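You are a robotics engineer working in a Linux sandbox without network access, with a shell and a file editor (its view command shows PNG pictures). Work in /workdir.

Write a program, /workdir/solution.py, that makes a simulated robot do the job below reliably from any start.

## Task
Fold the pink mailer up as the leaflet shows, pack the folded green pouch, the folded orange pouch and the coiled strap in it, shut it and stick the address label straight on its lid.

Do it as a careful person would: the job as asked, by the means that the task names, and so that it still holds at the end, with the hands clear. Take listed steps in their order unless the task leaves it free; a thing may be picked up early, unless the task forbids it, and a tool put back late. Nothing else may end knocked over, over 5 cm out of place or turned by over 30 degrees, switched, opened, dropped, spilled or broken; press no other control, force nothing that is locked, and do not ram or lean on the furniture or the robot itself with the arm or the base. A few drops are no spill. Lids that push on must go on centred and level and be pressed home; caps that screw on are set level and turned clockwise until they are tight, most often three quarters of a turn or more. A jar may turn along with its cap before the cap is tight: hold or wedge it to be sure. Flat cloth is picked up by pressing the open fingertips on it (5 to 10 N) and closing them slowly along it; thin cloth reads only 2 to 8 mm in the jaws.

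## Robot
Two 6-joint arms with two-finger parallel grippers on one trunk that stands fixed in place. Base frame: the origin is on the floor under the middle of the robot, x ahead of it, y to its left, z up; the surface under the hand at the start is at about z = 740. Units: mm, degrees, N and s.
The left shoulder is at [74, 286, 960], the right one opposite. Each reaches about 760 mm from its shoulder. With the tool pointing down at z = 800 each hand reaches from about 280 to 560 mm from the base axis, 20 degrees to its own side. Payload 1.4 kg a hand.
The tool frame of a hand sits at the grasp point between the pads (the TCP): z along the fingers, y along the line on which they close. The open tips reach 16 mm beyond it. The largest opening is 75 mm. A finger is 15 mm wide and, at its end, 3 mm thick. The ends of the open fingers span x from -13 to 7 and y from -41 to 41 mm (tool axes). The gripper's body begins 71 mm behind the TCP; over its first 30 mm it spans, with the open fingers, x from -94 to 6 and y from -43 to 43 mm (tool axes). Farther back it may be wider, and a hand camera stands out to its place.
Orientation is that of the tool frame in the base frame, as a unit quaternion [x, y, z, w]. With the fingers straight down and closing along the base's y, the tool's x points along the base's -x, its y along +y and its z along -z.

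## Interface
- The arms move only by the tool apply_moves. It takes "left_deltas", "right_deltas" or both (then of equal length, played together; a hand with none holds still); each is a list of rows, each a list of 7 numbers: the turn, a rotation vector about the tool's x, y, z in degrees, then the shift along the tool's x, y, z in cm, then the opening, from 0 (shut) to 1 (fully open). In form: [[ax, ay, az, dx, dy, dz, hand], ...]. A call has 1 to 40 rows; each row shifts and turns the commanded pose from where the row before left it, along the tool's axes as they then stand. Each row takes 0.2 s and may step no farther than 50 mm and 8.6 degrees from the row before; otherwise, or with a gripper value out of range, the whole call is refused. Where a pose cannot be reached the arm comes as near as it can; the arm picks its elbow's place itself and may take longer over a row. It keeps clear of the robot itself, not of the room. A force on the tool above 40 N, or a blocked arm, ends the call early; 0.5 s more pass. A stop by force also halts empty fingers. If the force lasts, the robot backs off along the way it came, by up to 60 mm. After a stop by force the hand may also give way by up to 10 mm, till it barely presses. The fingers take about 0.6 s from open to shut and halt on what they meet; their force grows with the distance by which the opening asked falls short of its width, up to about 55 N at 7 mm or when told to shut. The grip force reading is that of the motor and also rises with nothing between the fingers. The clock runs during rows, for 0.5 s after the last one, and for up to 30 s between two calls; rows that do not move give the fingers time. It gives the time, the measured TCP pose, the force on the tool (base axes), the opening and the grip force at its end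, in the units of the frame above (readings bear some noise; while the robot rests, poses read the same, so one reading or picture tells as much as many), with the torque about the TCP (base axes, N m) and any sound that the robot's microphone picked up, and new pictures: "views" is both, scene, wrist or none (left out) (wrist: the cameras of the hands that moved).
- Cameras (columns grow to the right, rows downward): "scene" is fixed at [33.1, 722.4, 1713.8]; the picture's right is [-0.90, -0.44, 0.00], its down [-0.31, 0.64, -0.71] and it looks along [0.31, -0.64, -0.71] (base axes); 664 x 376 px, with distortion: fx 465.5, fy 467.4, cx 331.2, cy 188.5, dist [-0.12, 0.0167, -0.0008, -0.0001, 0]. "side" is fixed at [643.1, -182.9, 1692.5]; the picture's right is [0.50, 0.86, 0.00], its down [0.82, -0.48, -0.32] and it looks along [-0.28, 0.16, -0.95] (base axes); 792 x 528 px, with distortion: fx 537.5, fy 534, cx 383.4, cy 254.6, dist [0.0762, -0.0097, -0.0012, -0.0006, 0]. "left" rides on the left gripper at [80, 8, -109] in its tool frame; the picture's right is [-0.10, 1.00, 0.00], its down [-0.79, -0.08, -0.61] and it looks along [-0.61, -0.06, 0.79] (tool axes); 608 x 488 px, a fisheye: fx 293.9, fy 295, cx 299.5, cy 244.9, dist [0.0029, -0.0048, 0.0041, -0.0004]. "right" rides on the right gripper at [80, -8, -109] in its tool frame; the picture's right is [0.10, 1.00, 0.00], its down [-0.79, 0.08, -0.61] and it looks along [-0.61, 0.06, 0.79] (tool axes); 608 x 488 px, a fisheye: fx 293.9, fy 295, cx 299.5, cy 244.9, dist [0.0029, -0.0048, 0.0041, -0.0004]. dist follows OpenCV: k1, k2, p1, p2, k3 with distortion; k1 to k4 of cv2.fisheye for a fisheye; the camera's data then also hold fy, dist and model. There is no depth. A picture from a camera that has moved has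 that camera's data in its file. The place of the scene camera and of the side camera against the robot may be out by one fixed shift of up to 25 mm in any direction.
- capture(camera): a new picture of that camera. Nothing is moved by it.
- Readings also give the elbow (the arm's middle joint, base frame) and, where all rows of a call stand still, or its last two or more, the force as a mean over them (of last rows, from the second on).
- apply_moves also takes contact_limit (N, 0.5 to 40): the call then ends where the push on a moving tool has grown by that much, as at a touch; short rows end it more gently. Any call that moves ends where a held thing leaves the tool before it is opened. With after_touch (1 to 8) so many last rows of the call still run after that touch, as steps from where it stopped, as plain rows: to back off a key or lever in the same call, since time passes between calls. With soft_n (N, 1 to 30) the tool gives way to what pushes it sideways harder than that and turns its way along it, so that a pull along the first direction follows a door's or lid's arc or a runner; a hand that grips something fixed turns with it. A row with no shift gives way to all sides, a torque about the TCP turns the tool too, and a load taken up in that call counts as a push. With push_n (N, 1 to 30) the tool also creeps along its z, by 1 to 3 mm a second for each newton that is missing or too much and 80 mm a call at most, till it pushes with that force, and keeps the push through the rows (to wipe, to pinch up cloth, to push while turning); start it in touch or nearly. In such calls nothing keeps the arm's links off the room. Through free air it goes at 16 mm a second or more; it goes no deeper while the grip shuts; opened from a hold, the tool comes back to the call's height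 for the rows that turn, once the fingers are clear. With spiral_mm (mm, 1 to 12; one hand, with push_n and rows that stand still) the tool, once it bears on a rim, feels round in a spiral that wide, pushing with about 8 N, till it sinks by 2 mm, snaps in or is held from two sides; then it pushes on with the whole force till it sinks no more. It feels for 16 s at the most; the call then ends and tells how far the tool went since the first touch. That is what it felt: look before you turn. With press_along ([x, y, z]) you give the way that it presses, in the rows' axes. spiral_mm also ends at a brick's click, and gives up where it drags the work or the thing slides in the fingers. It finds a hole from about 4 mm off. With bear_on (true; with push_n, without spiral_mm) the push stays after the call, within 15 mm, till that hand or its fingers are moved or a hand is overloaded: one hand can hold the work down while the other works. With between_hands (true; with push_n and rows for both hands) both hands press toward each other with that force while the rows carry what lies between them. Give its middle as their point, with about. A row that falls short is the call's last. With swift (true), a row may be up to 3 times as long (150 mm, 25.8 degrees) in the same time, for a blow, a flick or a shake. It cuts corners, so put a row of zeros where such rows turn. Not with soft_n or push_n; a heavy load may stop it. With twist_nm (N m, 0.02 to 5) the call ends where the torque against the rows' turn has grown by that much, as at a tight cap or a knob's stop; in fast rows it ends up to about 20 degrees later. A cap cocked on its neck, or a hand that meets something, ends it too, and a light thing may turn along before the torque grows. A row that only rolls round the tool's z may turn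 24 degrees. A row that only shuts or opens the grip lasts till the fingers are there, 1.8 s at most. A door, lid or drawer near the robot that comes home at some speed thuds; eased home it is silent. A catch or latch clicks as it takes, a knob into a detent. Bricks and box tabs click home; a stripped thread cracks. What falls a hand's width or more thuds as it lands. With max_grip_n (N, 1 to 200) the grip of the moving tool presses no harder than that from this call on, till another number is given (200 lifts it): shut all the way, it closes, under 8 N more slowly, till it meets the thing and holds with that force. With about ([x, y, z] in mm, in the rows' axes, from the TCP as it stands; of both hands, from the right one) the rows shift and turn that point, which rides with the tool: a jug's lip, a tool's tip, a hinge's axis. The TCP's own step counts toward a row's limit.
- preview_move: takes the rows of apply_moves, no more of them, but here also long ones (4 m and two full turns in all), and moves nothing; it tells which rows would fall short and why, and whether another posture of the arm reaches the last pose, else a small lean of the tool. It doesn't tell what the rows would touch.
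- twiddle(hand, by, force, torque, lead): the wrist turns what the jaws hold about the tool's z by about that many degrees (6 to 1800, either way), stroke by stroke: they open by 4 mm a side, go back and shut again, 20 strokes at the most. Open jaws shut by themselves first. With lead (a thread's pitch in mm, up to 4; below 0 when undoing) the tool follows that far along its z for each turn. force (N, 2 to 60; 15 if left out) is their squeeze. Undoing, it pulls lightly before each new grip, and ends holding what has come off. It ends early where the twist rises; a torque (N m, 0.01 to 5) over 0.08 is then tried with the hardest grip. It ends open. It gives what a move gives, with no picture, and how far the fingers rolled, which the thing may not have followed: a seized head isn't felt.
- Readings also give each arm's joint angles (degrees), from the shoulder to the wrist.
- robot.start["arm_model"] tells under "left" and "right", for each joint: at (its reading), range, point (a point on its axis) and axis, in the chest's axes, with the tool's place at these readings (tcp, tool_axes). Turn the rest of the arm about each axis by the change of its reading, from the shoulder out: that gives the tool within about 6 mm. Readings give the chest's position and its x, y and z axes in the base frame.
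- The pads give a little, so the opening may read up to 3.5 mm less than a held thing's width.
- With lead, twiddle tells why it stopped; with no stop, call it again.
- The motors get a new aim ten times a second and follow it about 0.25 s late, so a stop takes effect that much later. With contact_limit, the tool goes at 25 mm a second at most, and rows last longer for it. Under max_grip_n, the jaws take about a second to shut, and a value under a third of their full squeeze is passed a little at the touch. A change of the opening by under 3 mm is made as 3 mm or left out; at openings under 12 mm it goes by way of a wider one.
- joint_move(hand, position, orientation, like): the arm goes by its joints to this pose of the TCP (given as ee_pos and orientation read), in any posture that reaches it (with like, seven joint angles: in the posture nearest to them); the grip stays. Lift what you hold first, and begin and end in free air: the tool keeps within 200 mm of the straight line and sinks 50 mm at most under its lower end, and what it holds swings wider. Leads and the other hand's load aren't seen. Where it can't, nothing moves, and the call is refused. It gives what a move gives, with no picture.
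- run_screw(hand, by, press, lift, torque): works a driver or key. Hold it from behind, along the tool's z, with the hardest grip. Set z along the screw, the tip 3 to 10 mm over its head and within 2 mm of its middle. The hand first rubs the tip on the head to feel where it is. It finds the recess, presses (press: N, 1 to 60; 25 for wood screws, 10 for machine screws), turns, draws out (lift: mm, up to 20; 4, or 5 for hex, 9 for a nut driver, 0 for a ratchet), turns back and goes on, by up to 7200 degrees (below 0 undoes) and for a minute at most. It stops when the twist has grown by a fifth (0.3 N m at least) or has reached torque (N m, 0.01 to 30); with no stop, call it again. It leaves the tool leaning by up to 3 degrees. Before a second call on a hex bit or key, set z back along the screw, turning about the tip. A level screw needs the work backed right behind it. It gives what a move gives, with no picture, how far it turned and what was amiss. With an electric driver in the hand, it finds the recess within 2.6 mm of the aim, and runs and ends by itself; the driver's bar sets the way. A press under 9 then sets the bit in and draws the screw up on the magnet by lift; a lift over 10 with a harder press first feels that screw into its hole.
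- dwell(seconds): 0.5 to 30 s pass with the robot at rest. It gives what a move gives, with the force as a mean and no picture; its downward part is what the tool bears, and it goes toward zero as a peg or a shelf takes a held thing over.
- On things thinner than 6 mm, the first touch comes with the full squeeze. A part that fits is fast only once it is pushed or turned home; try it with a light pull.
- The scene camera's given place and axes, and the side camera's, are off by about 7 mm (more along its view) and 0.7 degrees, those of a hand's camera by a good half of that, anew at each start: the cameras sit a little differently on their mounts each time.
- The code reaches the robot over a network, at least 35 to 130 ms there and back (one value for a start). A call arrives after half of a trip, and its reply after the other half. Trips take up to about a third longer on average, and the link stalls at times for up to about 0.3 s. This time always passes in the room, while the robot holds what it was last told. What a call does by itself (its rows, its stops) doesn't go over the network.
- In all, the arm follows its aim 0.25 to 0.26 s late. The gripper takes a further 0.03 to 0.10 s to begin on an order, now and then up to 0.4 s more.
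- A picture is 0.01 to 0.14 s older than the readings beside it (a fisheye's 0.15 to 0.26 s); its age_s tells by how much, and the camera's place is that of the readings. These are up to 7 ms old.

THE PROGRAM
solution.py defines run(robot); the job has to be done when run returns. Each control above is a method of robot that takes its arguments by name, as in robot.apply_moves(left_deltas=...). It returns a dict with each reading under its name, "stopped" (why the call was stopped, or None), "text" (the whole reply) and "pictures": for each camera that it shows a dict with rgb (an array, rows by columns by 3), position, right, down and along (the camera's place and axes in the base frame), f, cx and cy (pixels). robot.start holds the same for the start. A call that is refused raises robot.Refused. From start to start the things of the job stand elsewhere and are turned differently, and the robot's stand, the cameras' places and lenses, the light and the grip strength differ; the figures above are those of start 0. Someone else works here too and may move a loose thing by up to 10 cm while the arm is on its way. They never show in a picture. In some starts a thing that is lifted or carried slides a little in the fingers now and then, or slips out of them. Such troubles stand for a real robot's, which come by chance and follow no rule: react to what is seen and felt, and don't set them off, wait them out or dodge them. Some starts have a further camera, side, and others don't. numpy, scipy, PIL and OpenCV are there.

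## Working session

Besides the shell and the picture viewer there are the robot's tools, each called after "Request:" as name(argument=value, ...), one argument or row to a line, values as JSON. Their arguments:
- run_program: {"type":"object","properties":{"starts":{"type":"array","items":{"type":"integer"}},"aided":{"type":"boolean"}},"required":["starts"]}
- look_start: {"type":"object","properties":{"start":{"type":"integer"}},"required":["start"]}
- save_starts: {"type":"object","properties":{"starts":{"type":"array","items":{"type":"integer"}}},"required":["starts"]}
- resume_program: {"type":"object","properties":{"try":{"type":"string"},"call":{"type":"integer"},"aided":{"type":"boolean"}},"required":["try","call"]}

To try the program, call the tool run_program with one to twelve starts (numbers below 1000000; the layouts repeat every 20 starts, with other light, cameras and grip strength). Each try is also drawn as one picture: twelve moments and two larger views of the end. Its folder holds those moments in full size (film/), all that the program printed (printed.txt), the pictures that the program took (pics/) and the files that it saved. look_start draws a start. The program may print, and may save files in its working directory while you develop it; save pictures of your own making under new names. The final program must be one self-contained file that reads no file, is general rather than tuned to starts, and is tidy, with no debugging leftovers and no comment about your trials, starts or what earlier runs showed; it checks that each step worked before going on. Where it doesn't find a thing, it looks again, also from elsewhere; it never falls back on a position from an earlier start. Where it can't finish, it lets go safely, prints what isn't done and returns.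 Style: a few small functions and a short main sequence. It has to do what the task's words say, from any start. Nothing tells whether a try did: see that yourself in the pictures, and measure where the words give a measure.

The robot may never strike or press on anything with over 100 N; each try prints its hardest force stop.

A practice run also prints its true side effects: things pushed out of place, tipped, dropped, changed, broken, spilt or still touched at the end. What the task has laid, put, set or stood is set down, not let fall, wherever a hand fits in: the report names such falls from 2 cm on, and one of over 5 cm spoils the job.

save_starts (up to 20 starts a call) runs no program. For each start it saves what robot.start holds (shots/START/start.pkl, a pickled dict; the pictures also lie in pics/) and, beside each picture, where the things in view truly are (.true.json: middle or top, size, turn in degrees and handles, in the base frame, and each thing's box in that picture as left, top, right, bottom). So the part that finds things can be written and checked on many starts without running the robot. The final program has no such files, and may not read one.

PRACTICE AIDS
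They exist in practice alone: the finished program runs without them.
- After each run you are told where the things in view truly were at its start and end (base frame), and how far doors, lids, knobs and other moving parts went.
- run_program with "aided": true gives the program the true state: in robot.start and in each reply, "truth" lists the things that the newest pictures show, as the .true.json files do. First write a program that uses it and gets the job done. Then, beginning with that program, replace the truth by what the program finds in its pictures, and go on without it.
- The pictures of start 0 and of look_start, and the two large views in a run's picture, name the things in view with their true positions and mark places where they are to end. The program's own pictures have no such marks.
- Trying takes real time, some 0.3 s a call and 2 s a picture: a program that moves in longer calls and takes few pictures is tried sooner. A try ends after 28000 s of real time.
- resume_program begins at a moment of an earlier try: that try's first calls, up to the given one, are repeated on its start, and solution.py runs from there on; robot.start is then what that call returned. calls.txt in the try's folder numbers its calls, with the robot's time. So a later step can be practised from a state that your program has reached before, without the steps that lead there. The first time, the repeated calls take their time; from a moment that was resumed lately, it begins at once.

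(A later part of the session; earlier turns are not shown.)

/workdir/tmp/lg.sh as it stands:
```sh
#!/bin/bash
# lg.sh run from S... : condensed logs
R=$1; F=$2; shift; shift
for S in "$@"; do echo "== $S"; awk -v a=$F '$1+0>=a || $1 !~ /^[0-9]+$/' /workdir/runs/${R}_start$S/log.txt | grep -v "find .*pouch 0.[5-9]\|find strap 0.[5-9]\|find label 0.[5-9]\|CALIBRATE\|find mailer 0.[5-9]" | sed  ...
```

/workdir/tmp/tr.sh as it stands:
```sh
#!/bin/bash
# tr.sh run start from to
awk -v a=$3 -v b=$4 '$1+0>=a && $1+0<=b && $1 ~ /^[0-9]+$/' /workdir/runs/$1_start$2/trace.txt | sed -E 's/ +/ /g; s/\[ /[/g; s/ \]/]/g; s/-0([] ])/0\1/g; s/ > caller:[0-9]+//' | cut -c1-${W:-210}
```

```bash
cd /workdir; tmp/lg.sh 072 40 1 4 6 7
```

```text
== 1
42 46 solve [0.5 1.5 1.7 0.5 0.8 0.3 0.5 0.5 0.7 0.6 0.9]
63 70 stations (335,0,-90) (385,0,-90)
63 70 SET_ASIDE strap
71 82 picked strap 0.60 (589,-155,0) err(14,7,96) (589,-155,160) (14, 0, 0, 75) 40.0
81 92 look (386,22,-81) err(8,-5,-2)
81 92 SLIDE_BLANK -> (342,-5,-93) err(8,-2,-2)
126 153 solve [0.7 1.5 0.7 1.3 1.3 0.8 1.1 0.9 0.7 1.4 0.5]
127 157 CURL_SIDE 1 -> (342,-6,-93) err(7,-3,-2) Rinn=10
137 185 CURL_SIDE -1 -> (344,-8,-93) err(10,-1,-2)
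147 207 CURL_SIDE -1 -> (344,-7,-93) err(10,-1,-2) Ltop=0[3] Linn=11[7]
157 231 LIFT_BACK -> (342,4,-88) err(5,-4,-2) back=33
177 273 BEND_BACK -> (342,1,-88) err(8,-4,-2) back=93 Rinn=12[9] Rbe=-18 Linn=10 Lbe=-25[-22]
196 317 SHOVE -> (383,1,-89) err(10,-2,-3) back=79 Linn=11[7] Lfe=0 Lbe=-25
203 328 LIFT_FRONT -> (385,1,-87) err(9,-3,-2) front=3
224 374 LIFT_FRONT -> (394,-1,-82) err(11,-4,-2) front=46 back=81 Rbe=-15 Lbe=-25[-22]
246 420 BEND_FRONT -> (393,-1,-82) err(11,-6,-2) front=104 back=79 Rfe=-16[-12] Rbe=-17 Lfe=-19[-12]
262 450 FOLD_EARS 1 -> (392,-3,-82) err(12,-7,-2) back=80 Rbe=-16
282 492 look (392,1,-82) err(9,-7,-2) back=77 Rfe=86[81] Rbe=86 Lfe=-20[-12]
282 492 FOLD_EARS -1
284 493 fit 91 0.54 (394,1,-83)
286 494 fit 123 0.67 (395,0,-82)
286 494 look (395,0,-82) err(10,-4,-2) front=82 back=76 Rinn=29[9] Lfe=-12 Lbe=-21
304 535 fit 83 0.46 (393,0,-83)
306 536 fit 80 0.56 (396,-1,-82)
308 537 look (394,-0,-82) err(11,-5,-2) front=62 back=72 Rinn=14[9] Lfe=93[85] Lbe=87[82]
308 537 ROLL_SIDE -1
308 537 PROP_SIDE -1
322 567 fit 107 0.61 (398,-1,-83)
322 567 look (398,-1,-83) err(12,-1,-3) front=70 Lout=39 Ltop=2[6] Linn=13[10]
340 606 .. roll_side:1592 ['right hand out of reach (row 3: the arm would meet the other arm; short by 14.0 mm and 2.0 degrees)']
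340 606 TROUBLE joint_move was refused: it found no way there; nothing moved
352 621 look (397,-1,-83) err(13,-3,-3) front=60 back=93 Lout=45[50] Ltop=45[56] Linn=44[26] Lbe=87
352 621 ROLL_SIDE -1
363 644 .. roll_side:1590 ['stopped in row 11 (right hand): the force on the tool passed its limit at 40 N']
363 644 TROUBLE stopped in row 11 (right hand): the force on the tool passed its limit at 40 N
375 659 look (402,-15,-83) err(12,-6,-1) front=88 back=91 Rinn=12[9] Rbe=51 Lout=60[50] Ltop=43[29] Linn=43[61] Lbe=87
375 659 ROLL_SIDE -1
382 674 .. roll_side:1590 ['stopped in row 9 (right hand): the force on the tool passed its limit at 40 N']
382 674 TROUBLE stopped in row 9 (right hand): the force on the tool passed its limit at 40 N
395 690 look (414,-35,-86) err(12,-7,-1) front=83 back=88 Rinn=10 Lout=78[50] Ltop=21[24] Linn=41[63]
395 690 ROLL_SIDE -1
413 727 .. roll_side:1592 ['right hand out of reach (row 3: the arm would meet the other arm; short by 9.0 mm and 2.0 degrees)']
413 727 TROUBLE joint_move was refused: it found no way there; nothing moved
425 742 look (414,-38,-86) err(15,-7,-1) front=87 back=89 Rinn=15[9] Rbe=47 Lout=49[15] Ltop=45[24] Linn=45[62] Lbe=87[65]
429 744 END cpu 15 (414,-38,-86) err(15,-7,-1)

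== 4
42 49 solve [0.4 0.9 1.3 0.5 0.7 0.5 0.6 0.7 0.5 0.5 0.5]
63 74 stations (345,0,-90) (405,0,-90)
63 74 SET_ASIDE strap
69 84 picked strap 0.74 (360,-274,0) err(10,-3,122) (360,-274,160) (14, 0, 0, 75) 39.3
75 91 SET_ASIDE green pouch
82 101 picked green pouch 0.73 (690,-75,15) err(-1,-15,-3) (690,-75,-165) (42, 10, 0, 75) 45.8
92 113 look (448,57,-77) err(7,-1,-1)
92 113 SLIDE_BLANK -> (362,25,-94) err(3,0,-2)
101 131 SLIDE_BLANK -> (350,13,-91) err(3,-0,-2)
110 146 SLIDE_BLANK -> (345,10,-90) err(3,-1,-2)
157 208 solve [0.3 1.3 1. 1.1 1.1 0.8 0.9 0.6 0.7 0.9 0.3]
158 212 CURL_SIDE 1 -> (343,12,-90) err(2,-2,-2) Rinn=6
168 236 CURL_SIDE -1 -> (345,10,-90) err(5,-1,-2)
178 259 CURL_SIDE -1 -> (345,11,-90) err(6,-0,-2) Ltop=0 Linn=12
188 283 LIFT_BACK -> (337,14,-88) err(0,-4,-2)
208 330 LIFT_BACK
221 364 .. lift_back:1357 ['heard: thud']
228 378 fit 0 0.0 (355,34,-82)
230 379 fit 0 0.0 (456,152,-68)
232 380 fit 55 0.3 (312,-103,-73)
232 380 TROUBLE the mailer is not seen clearly
238 383 fit 0 0.0 (352,34,-93)
240 384 fit 0 0.0 (456,146,-105)
242 385 fit 7 0.03 (393,-114,-78)
246 388 END cpu 11 (337,14,-88) err(37,-29,-9) Rinn=6 Linn=13

== 6
41 50 solve [0.7 0.6 0.6 0.8 0.8 0.5 0.3 0.9 0.4 0.4 0.3]
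62 75 stations (335,0,-90) (405,0,-90)
62 75 SET_ASIDE orange pouch
69 88 picked orange pouch 0.61 (460,-235,80) err(-0,4,1) (460,-235,-100) (14, 10, 0, 75) 45.6
75 96 SET_ASIDE strap
81 107 picked strap 0.64 (641,-181,0) err(-3,-5,-63) (641,-181,160) (32, 0, 0, 75) 39.8
87 115 SET_ASIDE green pouch
94 126 picked green pouch 0.71 (485,-98,64) err(2,0,-180) (485,-98,-116) (14, 10, 0, 75) 45.6
104 139 look (344,93,-86) err(-1,-3,-1)
104 139 SLIDE_BLANK -> (334,30,-88) err(0,-2,-0)
113 157 SLIDE_BLANK -> (333,16,-90) err(1,-2,-0)
123 172 SLIDE_BLANK -> (332,16,-90) err(0,-2,-1)
133 187 SLIDE_BLANK -> (331,15,-90) err(0,-2,-1)
143 202 SLIDE_BLANK -> (330,15,-89) err(1,-3,-0)
156 218 END cpu 7 (330,15,-89) err(1,-3,-0)

== 7
43 48 solve [0.4 0.7 1.1 0.6 0.6 0.5 0.5 0.5 0.9 0.4 0.8]
65 72 stations (335,0,-90) (405,0,-90)
65 72 SET_ASIDE orange pouch
71 82 picked orange pouch 0.73 (433,-251,168) err(0,-16,2) (433,-251,168) (14, 10, 0, 75) 45.4
77 89 SET_ASIDE green pouch
84 99 picked green pouch 0.75 (606,-171,160) err(6,-21,3) (606,-171,160) (22, 10, 0, 75) 45.4
90 106 SET_ASIDE strap
114 147 picked strap 0.61 (686,-50,0) err(12,21,-71) (686,-50,-160) (42, 0, 0, 75) 34.7
124 160 look (364,88,-69) err(-17,-4,2)
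124 160 SLIDE_BLANK -> (343,32,-87) err(-14,-7,2)
134 178 SLIDE_BLANK -> (338,12,-88) err(-14,-6,1)
182 238 solve [0.6 2. 0.9 1. 0.8 0.7 0.6 0.8 1. 0.8 0.4]
183 242 CURL_SIDE 1 -> (338,12,-88) err(-14,-6,2) Rinn=16
193 266 CURL_SIDE -1 -> (340,11,-87) err(-12,-5,2) Rinn=13
203 288 CURL_SIDE -1 -> (339,11,-88) err(-11,-6,2)
213 311 CURL_SIDE -1 -> (340,10,-87) err(-11,-5,2) Linn=7
223 335 LIFT_BACK -> (340,21,-82) err(-15,-6,2) back=34 Rinn=16
243 380 BEND_BACK -> (340,20,-82) err(-15,-7,2) back=89 Rinn=17 Rbe=-13 Lbe=-25[-15]
261 421 SHOVE -> (403,19,-90) err(-14,-7,2) back=77 Rbe=-14 Lfe=0 Lbe=-25
268 432 LIFT_FRONT -> (408,19,-86) err(-16,-7,2) front=7 Linn=8
289 473 LIFT_FRONT -> (418,16,-81) err(-16,-4,1) front=43 Lbe=-25[-15]
310 514 BEND_FRONT
316 525 .. bend_front:1436 ['stopped in row 10 (left hand): the arm was blocked (hand on something outside)']
316 525 TROUBLE stopped in row 10 (left hand): the arm was blocked (hand on something outside)
328 538 look (430,18,-77) err(-14,-5,2) front=65 Rinn=21[15] Rbe=-8
328 538 BEND_FRONT
334 549 .. bend_front:1436 ['stopped in row 10 (left hand): the arm was blocked (hand on something outside)']
334 549 TROUBLE stopped in row 10 (left hand): the arm was blocked (hand on something outside)
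346 562 look (450,23,-75) err(-15,-4,2) front=68
346 562 BEND_FRONT
352 574 .. bend_front:1436 ['stopped in row 10 (left hand): the arm was blocked (hand on something outside)']
352 574 TROUBLE stopped in row 10 (left hand): the arm was blocked (hand on something outside)
364 587 look (473,30,-74) err(-15,-4,1) Rbe=-4
368 588 END cpu 15 (473,30,-74) err(-15,-4,1)
```

```bash
cd /workdir; wc src/*
```

```text
   326   1779  13264 src/a_base.py
   274   1783  13354 src/b_vision.py
     4     45    306 src/build.sh
   346   2070  17359 src/c_job.py
   282   1956  14836 src/d_place.py
   231    995   8733 src/devtail.py
   401   2588  19279 src/e_fold.py
   304   1899  14397 src/f_close.py
  1933  12075  92489 src/main.py
  4101  25190 194017 total
```

```bash
cd /workdir; cat src/a_base.py
```

```text
"""Fold the pink mailer, pack the pouches and the strap in it, shut it and label it.

Lengths are mm, angles degrees, forces N. The mailer's frame has its origin under the middle
of the base, u along the front wall to the right, v toward the lid and z up. Way points are
written for the right hand (side 1) and mirrored for the left one (side -1).
"""
import itertools
import re
from collections import namedtuple

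import cv2
import numpy as np

TABLE = 740.0
CARD = 2.7
RIGHT, LEFT = 1, -1
FRONT, BACK = -1, 1
X, Y, Z = np.eye(3)
OUT, NEAR = X, -Y
TIP = np.array([0.0, 0.0, 16.0])

Way = namedtuple("Way", "pose gap load")
NO_LOAD = np.zeros(6)


class Trouble(Exception):
    """A step did not go as it should."""


# ---------------------------------------------------------------- geometry

def unit(v):
    return np.asarray(v, float) / np.linalg.norm(v)


def polar(angle):
    return np.array([np.cos(np.radians(angle)), np.sin(np.radians(angle))])


def rot(axis, angle):
    return cv2.Rodrigues(axis * np.radians(angle))[0]


def rotvec(R):
    sine = np.array([R[2, 1] - R[1, 2], R[0, 2] - R[2, 0], R[1, 0] - R[0, 1]]) / 2
    if np.linalg.norm(sine) < 1e-3 and np.trace(R) > 0:
        return np.degrees(sine)
    return np.degrees(cv2.Rodrigues(np.ascontiguousarray(R))[0].ravel())


def pose(R=np.eye(3), p=(0, 0, 0)):
    T = np.eye(4)
    T[:3, :3], T[:3, 3] = R, p
    return T


def inv(T):
    return pose(T[:3, :3].T, -T[:3, :3].T @ T[:3, 3])


def place(T, points):
    return np.asarray(points, float) @ T[:3, :3].T + T[:3, 3]


def hinge(point, axis, angle):
    R = rot(axis, angle)
    return pose(R, point - R @ point)


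def nudge(x):
    """The pose made of a shift x[:3] and a rotation vector x[3:6]."""
    return pose(rot(x[3:6], 1), x[:3])


def blend(A, B, t):
    R = A[:3, :3] @ rot(rotvec(A[:3, :3].T @ B[:3, :3]), t)
    return pose(R, A[:3, 3] * (1 - t) + B[:3, 3] * t)


def apart(A, B):
    """Distance and angle between two poses."""
    return np.linalg.norm(A[:3, 3] - B[:3, 3]), np.linalg.norm(rotvec(A[:3, :3].T @ B[:3, :3]))


def flat(x, y, yaw, z=TABLE):
    return pose(rot(Z, yaw), (x, y, z))


def yaw_of(T):
    return np.degrees(np.arctan2(T[1, 0], T[0, 0]))


def aim(along, camera):
    """Tool axes with the fingers along one direction and the camera's side toward another."""
    z = unit(along)
    x = unit(camera - z * np.dot(camera, z))
    return np.column_stack([x, np.cross(z, x), z])


def lean(inward, forward=0):
    """Finger direction that leans toward -u and toward +v by these angles."""
    return unit([-np.tan(np.radians(inward)), np.tan(np.radians(forward)), -1])


def slant(angle, bearing):
    """Finger direction that leans by an angle, toward -u at bearing 0 and toward +v at 90."""
    c, s = polar(angle)
    return np.array([-s * polar(bearing)[0], s * polar(bearing)[1], -c])


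def rectangle(u0, u1, v0, v1):
    return [(u0, v0), (u1, v0), (u1, v1), (u0, v1)]


def rim(corners, step, z=0.0):
    """Points all round a polygon."""
    corners = np.array(corners, float)
    points = np.vstack([np.linspace(a, b, int(np.linalg.norm(b - a) / step) + 1, endpoint=False)
                        for a, b in zip(corners, np.roll(corners, -1, 0))])
    return np.column_stack([points, np.full(len(points), z)])


def regress(errors, x, prior, sigma, tolerance):
    """One Gauss-Newton step that discounts errors beyond the tolerance."""
    now = errors(x)
    J = np.column_stack([(errors(x + step) - now) / 0.01 for step in np.eye(len(x)) * 0.01])
    change = np.zeros(len(x))
    for widen in (4, 2, 1, 1, 1):
        weighted = J.T / (1 + ((now + J @ change) / (tolerance * widen)) ** 2) ** 2
        change = -np.linalg.solve(weighted @ J + np.diag(sigma ** -2.0), weighted @ now + (x - prior) / sigma ** 2)
    return x + change, now + J @ change


# ---------------------------------------------------------------- the mailer

def mirrored(half):
    return half + [(-u, v) for u, v in half[::-1]]


def mailer_panels():
    """Each panel of the flat blank: its parent, a point on its crease, the crease's axis, its corners."""
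    ear = [(92.4, 59.5), (140, 59.5), (144, 63.5), (144, 99.5), (120, 113), (92.4, 115)]
    wing = [(85, 121), (97.5, 123.5), (109, 131), (120, 142.5), (135.7, 165), (135.7, 202), (85, 220)]
    panels = {
        "base": (None, (0, 0), X, rectangle(-95.7, 95.7, -56.6, 56.6)),
        "front": ("base", (0, -56.6), -X, mirrored([(3, -107), (7, -109.5), (10, -116.6), (93.5, -116.6), (93.5, -56.6)])),
        "back": ("base", (0, 56.6), X, rectangle(-93.5, 93.5, 56.6, 117.3)),
        "lid": ("back", (0, 117.3), X, rectangle(-85, 85, 117.3, 227.1)),
        "tuck": ("lid", (0, 227.1), X, mirrored([(80, 227.1), (80, 260), (78, 269), (74, 275.5), (68, 279.5), (60, 281)])),
    }
    for s in (RIGHT, LEFT):
        for name, parent, crease, corners in (
                ("outer", "base", 95.7, rectangle(95.7, 156.8, -57.6, 57.6)),
                ("top", ("outer", s), 156.8, rectangle(156.8, 163.6, -53, 53)),
                ("inner", ("top", s), 163.6, [(163.6, -53), (222, -50.3), (222, 50.3), (163.6, 53)]),
                ("front ear", "front", 92.4, [(u, -v) for u, v in ear]),
                ("back ear", "back", 92.4, ear),
                ("wing", "lid", 85, wing)):
            panels[name, s] = (parent, (s * crease, 0), -s * Y, [(s * u, v) for u, v in corners])
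    return panels


PANELS = mailer_panels()
RIMS = {name: rim(panel[3], 8, CARD / 2) for name, panel in PANELS.items()}
CREASES = list(PANELS)[1:]
FLAT = dict.fromkeys(CREASES, 0.0)
WALL = {FRONT: "front", BACK: "back"}
WALL_FOOT = np.array([56.6, CARD / 2])
LID_HINGE = np.array([56.6, 62.1])
LID_LENGTH = 109.8


def panel_frames(angles):
    frames = {"base": np.eye(4)}
    for name in CREASES:
        parent, (u, v), axis, _ = PANELS[name]
        frames[name] = frames[parent]
        if angles[name]:
            frames[name] = frames[parent] @ hinge(np.array([u, v, CARD / 2]), axis, angles[name])
    return frames


def panel_rims(angles):
    frames = panel_frames(angles)
    return [place(frames[name], RIMS[name]) for name in PANELS]


# ---------------------------------------------------------------- the arms

JOINTS = [0, 1, 3, 4, 5, 6]
STRAIGHT_ELBOW = 15.0
GIVE = 57.3 / np.array([72, 72, 68, 10.3, 10.5, 10])
LINK_MASS = np.array([1.3, 1.0, 0.4, 0.35, 0.7])
# An arm's errors: joint offsets, tool pose, base pose, sag of five joints under their own weight.
ERROR_MEAN = np.r_[np.zeros(18), 0.05, 0, 0.6, 0.5, 0]
ERROR_SIGMA = np.array([2.0] * 6 + [3] * 3 + [0.5] * 3 + [3] * 3 + [1] * 3 + [0.1, 0.1, 0.5, 0.5, 0.5])


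def read_pose(reading, name):
    q = unit(reading[name + "_orientation"])
    K = np.cross(np.eye(3), q[:3])
    return pose(np.eye(3) + 2 * q[3] * K + 2 * K @ K, reading[name + "_ee_pos"])


def camera_pose(picture):
    u, _, v = np.linalg.svd(np.column_stack([picture["right"], picture["down"], picture["along"]]))
    return pose(u @ v, picture["position"])


def block(*choices):
    return list(itertools.product(*choices))


def hand_parts(gap):
    """Convex parts of a hand in its tool frame; the camera comes last."""
    parts = []
    for s in (1, -1):
        ends = [block((-7, 7), (s * gap / 2, s * (gap / 2 + 3)), (16,)),
                block((-33, 7), (s * gap / 2, s * (gap / 2 + 7)), (-9,)),
                block((-94, 7), (s * gap / 2, s * (gap / 2 + 28)), (-50, -70))]
        parts += [ends[0] + ends[1], ends[1] + ends[2]]
    return parts + [block((-94, 7), (-50, 50), (-62, -105)), block((-80, -8), (-40, 40), (-105, -200)),
                    block((0, 105), (-25, 25), (-100, -135))]


class Arm:
    """One arm's kinematics, its errors as far as they are known, and what it was last told."""

    def __init__(self, start, side):
        self.side, self.name = side, "right" if side == RIGHT else "left"
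        model = start["arm_model"][self.name]
        chest = pose(np.array(start["chest axes"]).T, start["chest position"])
        self.zero, self.limits = np.array(model["at"])[JOINTS], np.array(model["range"])[JOINTS]
        self.limits[2, 0] = STRAIGHT_ELBOW
        self.points = place(chest, np.array(model["point"])[JOINTS])
        self.axes = np.array([unit(chest[:3, :3] @ model["axis"][j]) for j in JOINTS])
        self.tool = self.command = read_pose(start, self.name)
        self.mount = self.camera = inv(self.tool) @ camera_pose(start["pictures"][self.name])
        self.errors = ERROR_MEAN
        self.joints = self.zero
        self.gap = min(75.0, start[self.name + "_finger_gap"])
        self.goal = Way(self.true_pose(), self.gap, NO_LOAD)

    def forward(self, q):
        """The tool's pose, and a point on each joint's axis with its direction."""
        T, points, axes = np.eye(4), [], []
        for point, axis, angle in zip(self.points, self.axes, q - self.zero):
            points.append(place(T, point))
            axes.append(T[:3, :3] @ axis)
            T = T @ hinge(point, axis, angle)
        return T @ self.tool, np.array(points), np.array(axes)

    def inverse(self, T, q=None):
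        """Joint angles for a pose, and how far they stay from their limits (below 0: out of reach)."""
        if q is None:
            wrist = place(T, (-44, 0, -166)) - self.points[0]
            q = np.array([self.side * np.degrees(np.arctan2(wrist[1], wrist[0])), 30, 90, 50, 90, 0])
            q[5] = self.side * rotvec(self.forward(q)[0][:3, :3].T @ T[:3, :3])[2]
        weight = np.array([1, 1, 1, 3, 3, 3.0])
        for _ in range(25):
            now, points, axes = self.forward(q)
            error = np.r_[T[:3, 3] - now[:3, 3], rotvec(T[:3, :3] @ now[:3, :3].T)] * weight
            if np.abs(error).max() < 0.05:
                break
            J = np.vstack([np.radians(np.cross(axes, now[:3, 3] - points)).T, axes.T]) * weight[:, None]
            step = np.linalg.solve(J.T @ J + 0.05 * np.eye(6), J.T @ error)
            q = q + step * min(1, 20 / np.abs(step).max())
            q[2] = max(q[2], STRAIGHT_ELBOW + 2)
        margin = np.minimum(q - self.limits[:, 0], self.limits[:, 1] - q).min()
        return q, margin if np.abs(error).max() < 1 else -99

    def weight_torques(self, q):
        T, points, axes = self.forward(q)
        centres = np.vstack([(points[1:4] + points[2:5]) / 2, points[5], place(T, (-40, 0, -100))])
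        levers = np.array([LINK_MASS[j:] @ (centres[j:] - points[j + 1]) for j in range(5)]) / 1000
        return np.r_[0, (axes[1:] * np.cross(levers, -9.81 * Z)).sum(1)]

    @staticmethod
    def base_error(errors):
        centre = pose(p=(350, 0, TABLE))
        return centre @ nudge(errors[12:18]) @ inv(centre)

    def true_pose(self, q=None, errors=None, torques=None):
        """Where the tool really is when the joints read q."""
        q = self.joints if q is None else q
        errors = self.errors if errors is None else errors
        torques = self.weight_torques(q) if torques is None else torques
        bent = q + errors[:6] + np.r_[0, errors[18:]] * torques
        return self.base_error(errors) @ self.forward(bent)[0] @ nudge(errors[6:12])

    def joints_for(self, way, q):
        """The joint angles to ask for, so that the soft arm is at the way point and bears its load."""
        bent = self.inverse(inv(self.base_error(self.errors)) @ way.pose @ inv(nudge(self.errors[6:12])), q)[0]
        q = bent - self.errors[:6]
        q = q - np.r_[0, self.errors[18:]] * self.weight_torques(q)
        if way.load.any():
            _, points, axes = self.forward(bent)
            give = GIVE * (axes * (np.cross((way.pose[:3, 3] - points) / 1000, way.load[:3]) + way.load[3:])).sum(1)
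            q = q + give / max(1, np.abs(give).max() / 13.5, np.linalg.norm(give @ axes) / 27)
        return q

    def nearest(self, q):
        """The pose of these joint angles; beyond their limits, the most like it with the fingertips in place."""
        want, (low, high) = self.forward(q)[0], (self.limits + (1.5, -1.5)).T
        free, q = (low < q) & (q < high), np.clip(q, low, high)
        for _ in range(0 if free.all() else 5):
            now, points, axes = self.forward(q)
            error = np.r_[place(want, TIP) - place(now, TIP), 0.3 * rotvec(want[:3, :3] @ now[:3, :3].T)]
            J = np.vstack([np.radians(np.cross(axes, place(now, TIP) - points)).T, 0.3 * axes.T]) * free
            q = np.clip(q + np.linalg.solve(J.T @ J + 0.02 * np.eye(6), J.T @ error), low, high)
        return self.forward(q)[0]

    def reaches(self, way, margin=8):
        """Whether the hand can take this way point, clear of the trunk."""
        x, _, z = place(way.pose, np.vstack(hand_parts(way.gap))).T
        return (x > np.where(z < 855, 168, 125)).all() and self.inverse(way.pose)[1] > margin

    def solids(self, gap):
        """Convex parts of the hand, the wrist and the forearm, where they are now."""
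        T = self.true_pose()
        _, points, _ = self.forward(self.joints)
        cube = np.array(block((-1, 1), (-1, 1), (-1, 1)))
        links = [np.vstack([a + 42 * cube, b + 42 * cube])
                 for a, b in ((points[2], points[3]), (points[3], place(T, (-44, 0, -175))))]
        return links + [place(T, part) for part in hand_parts(gap)]
```

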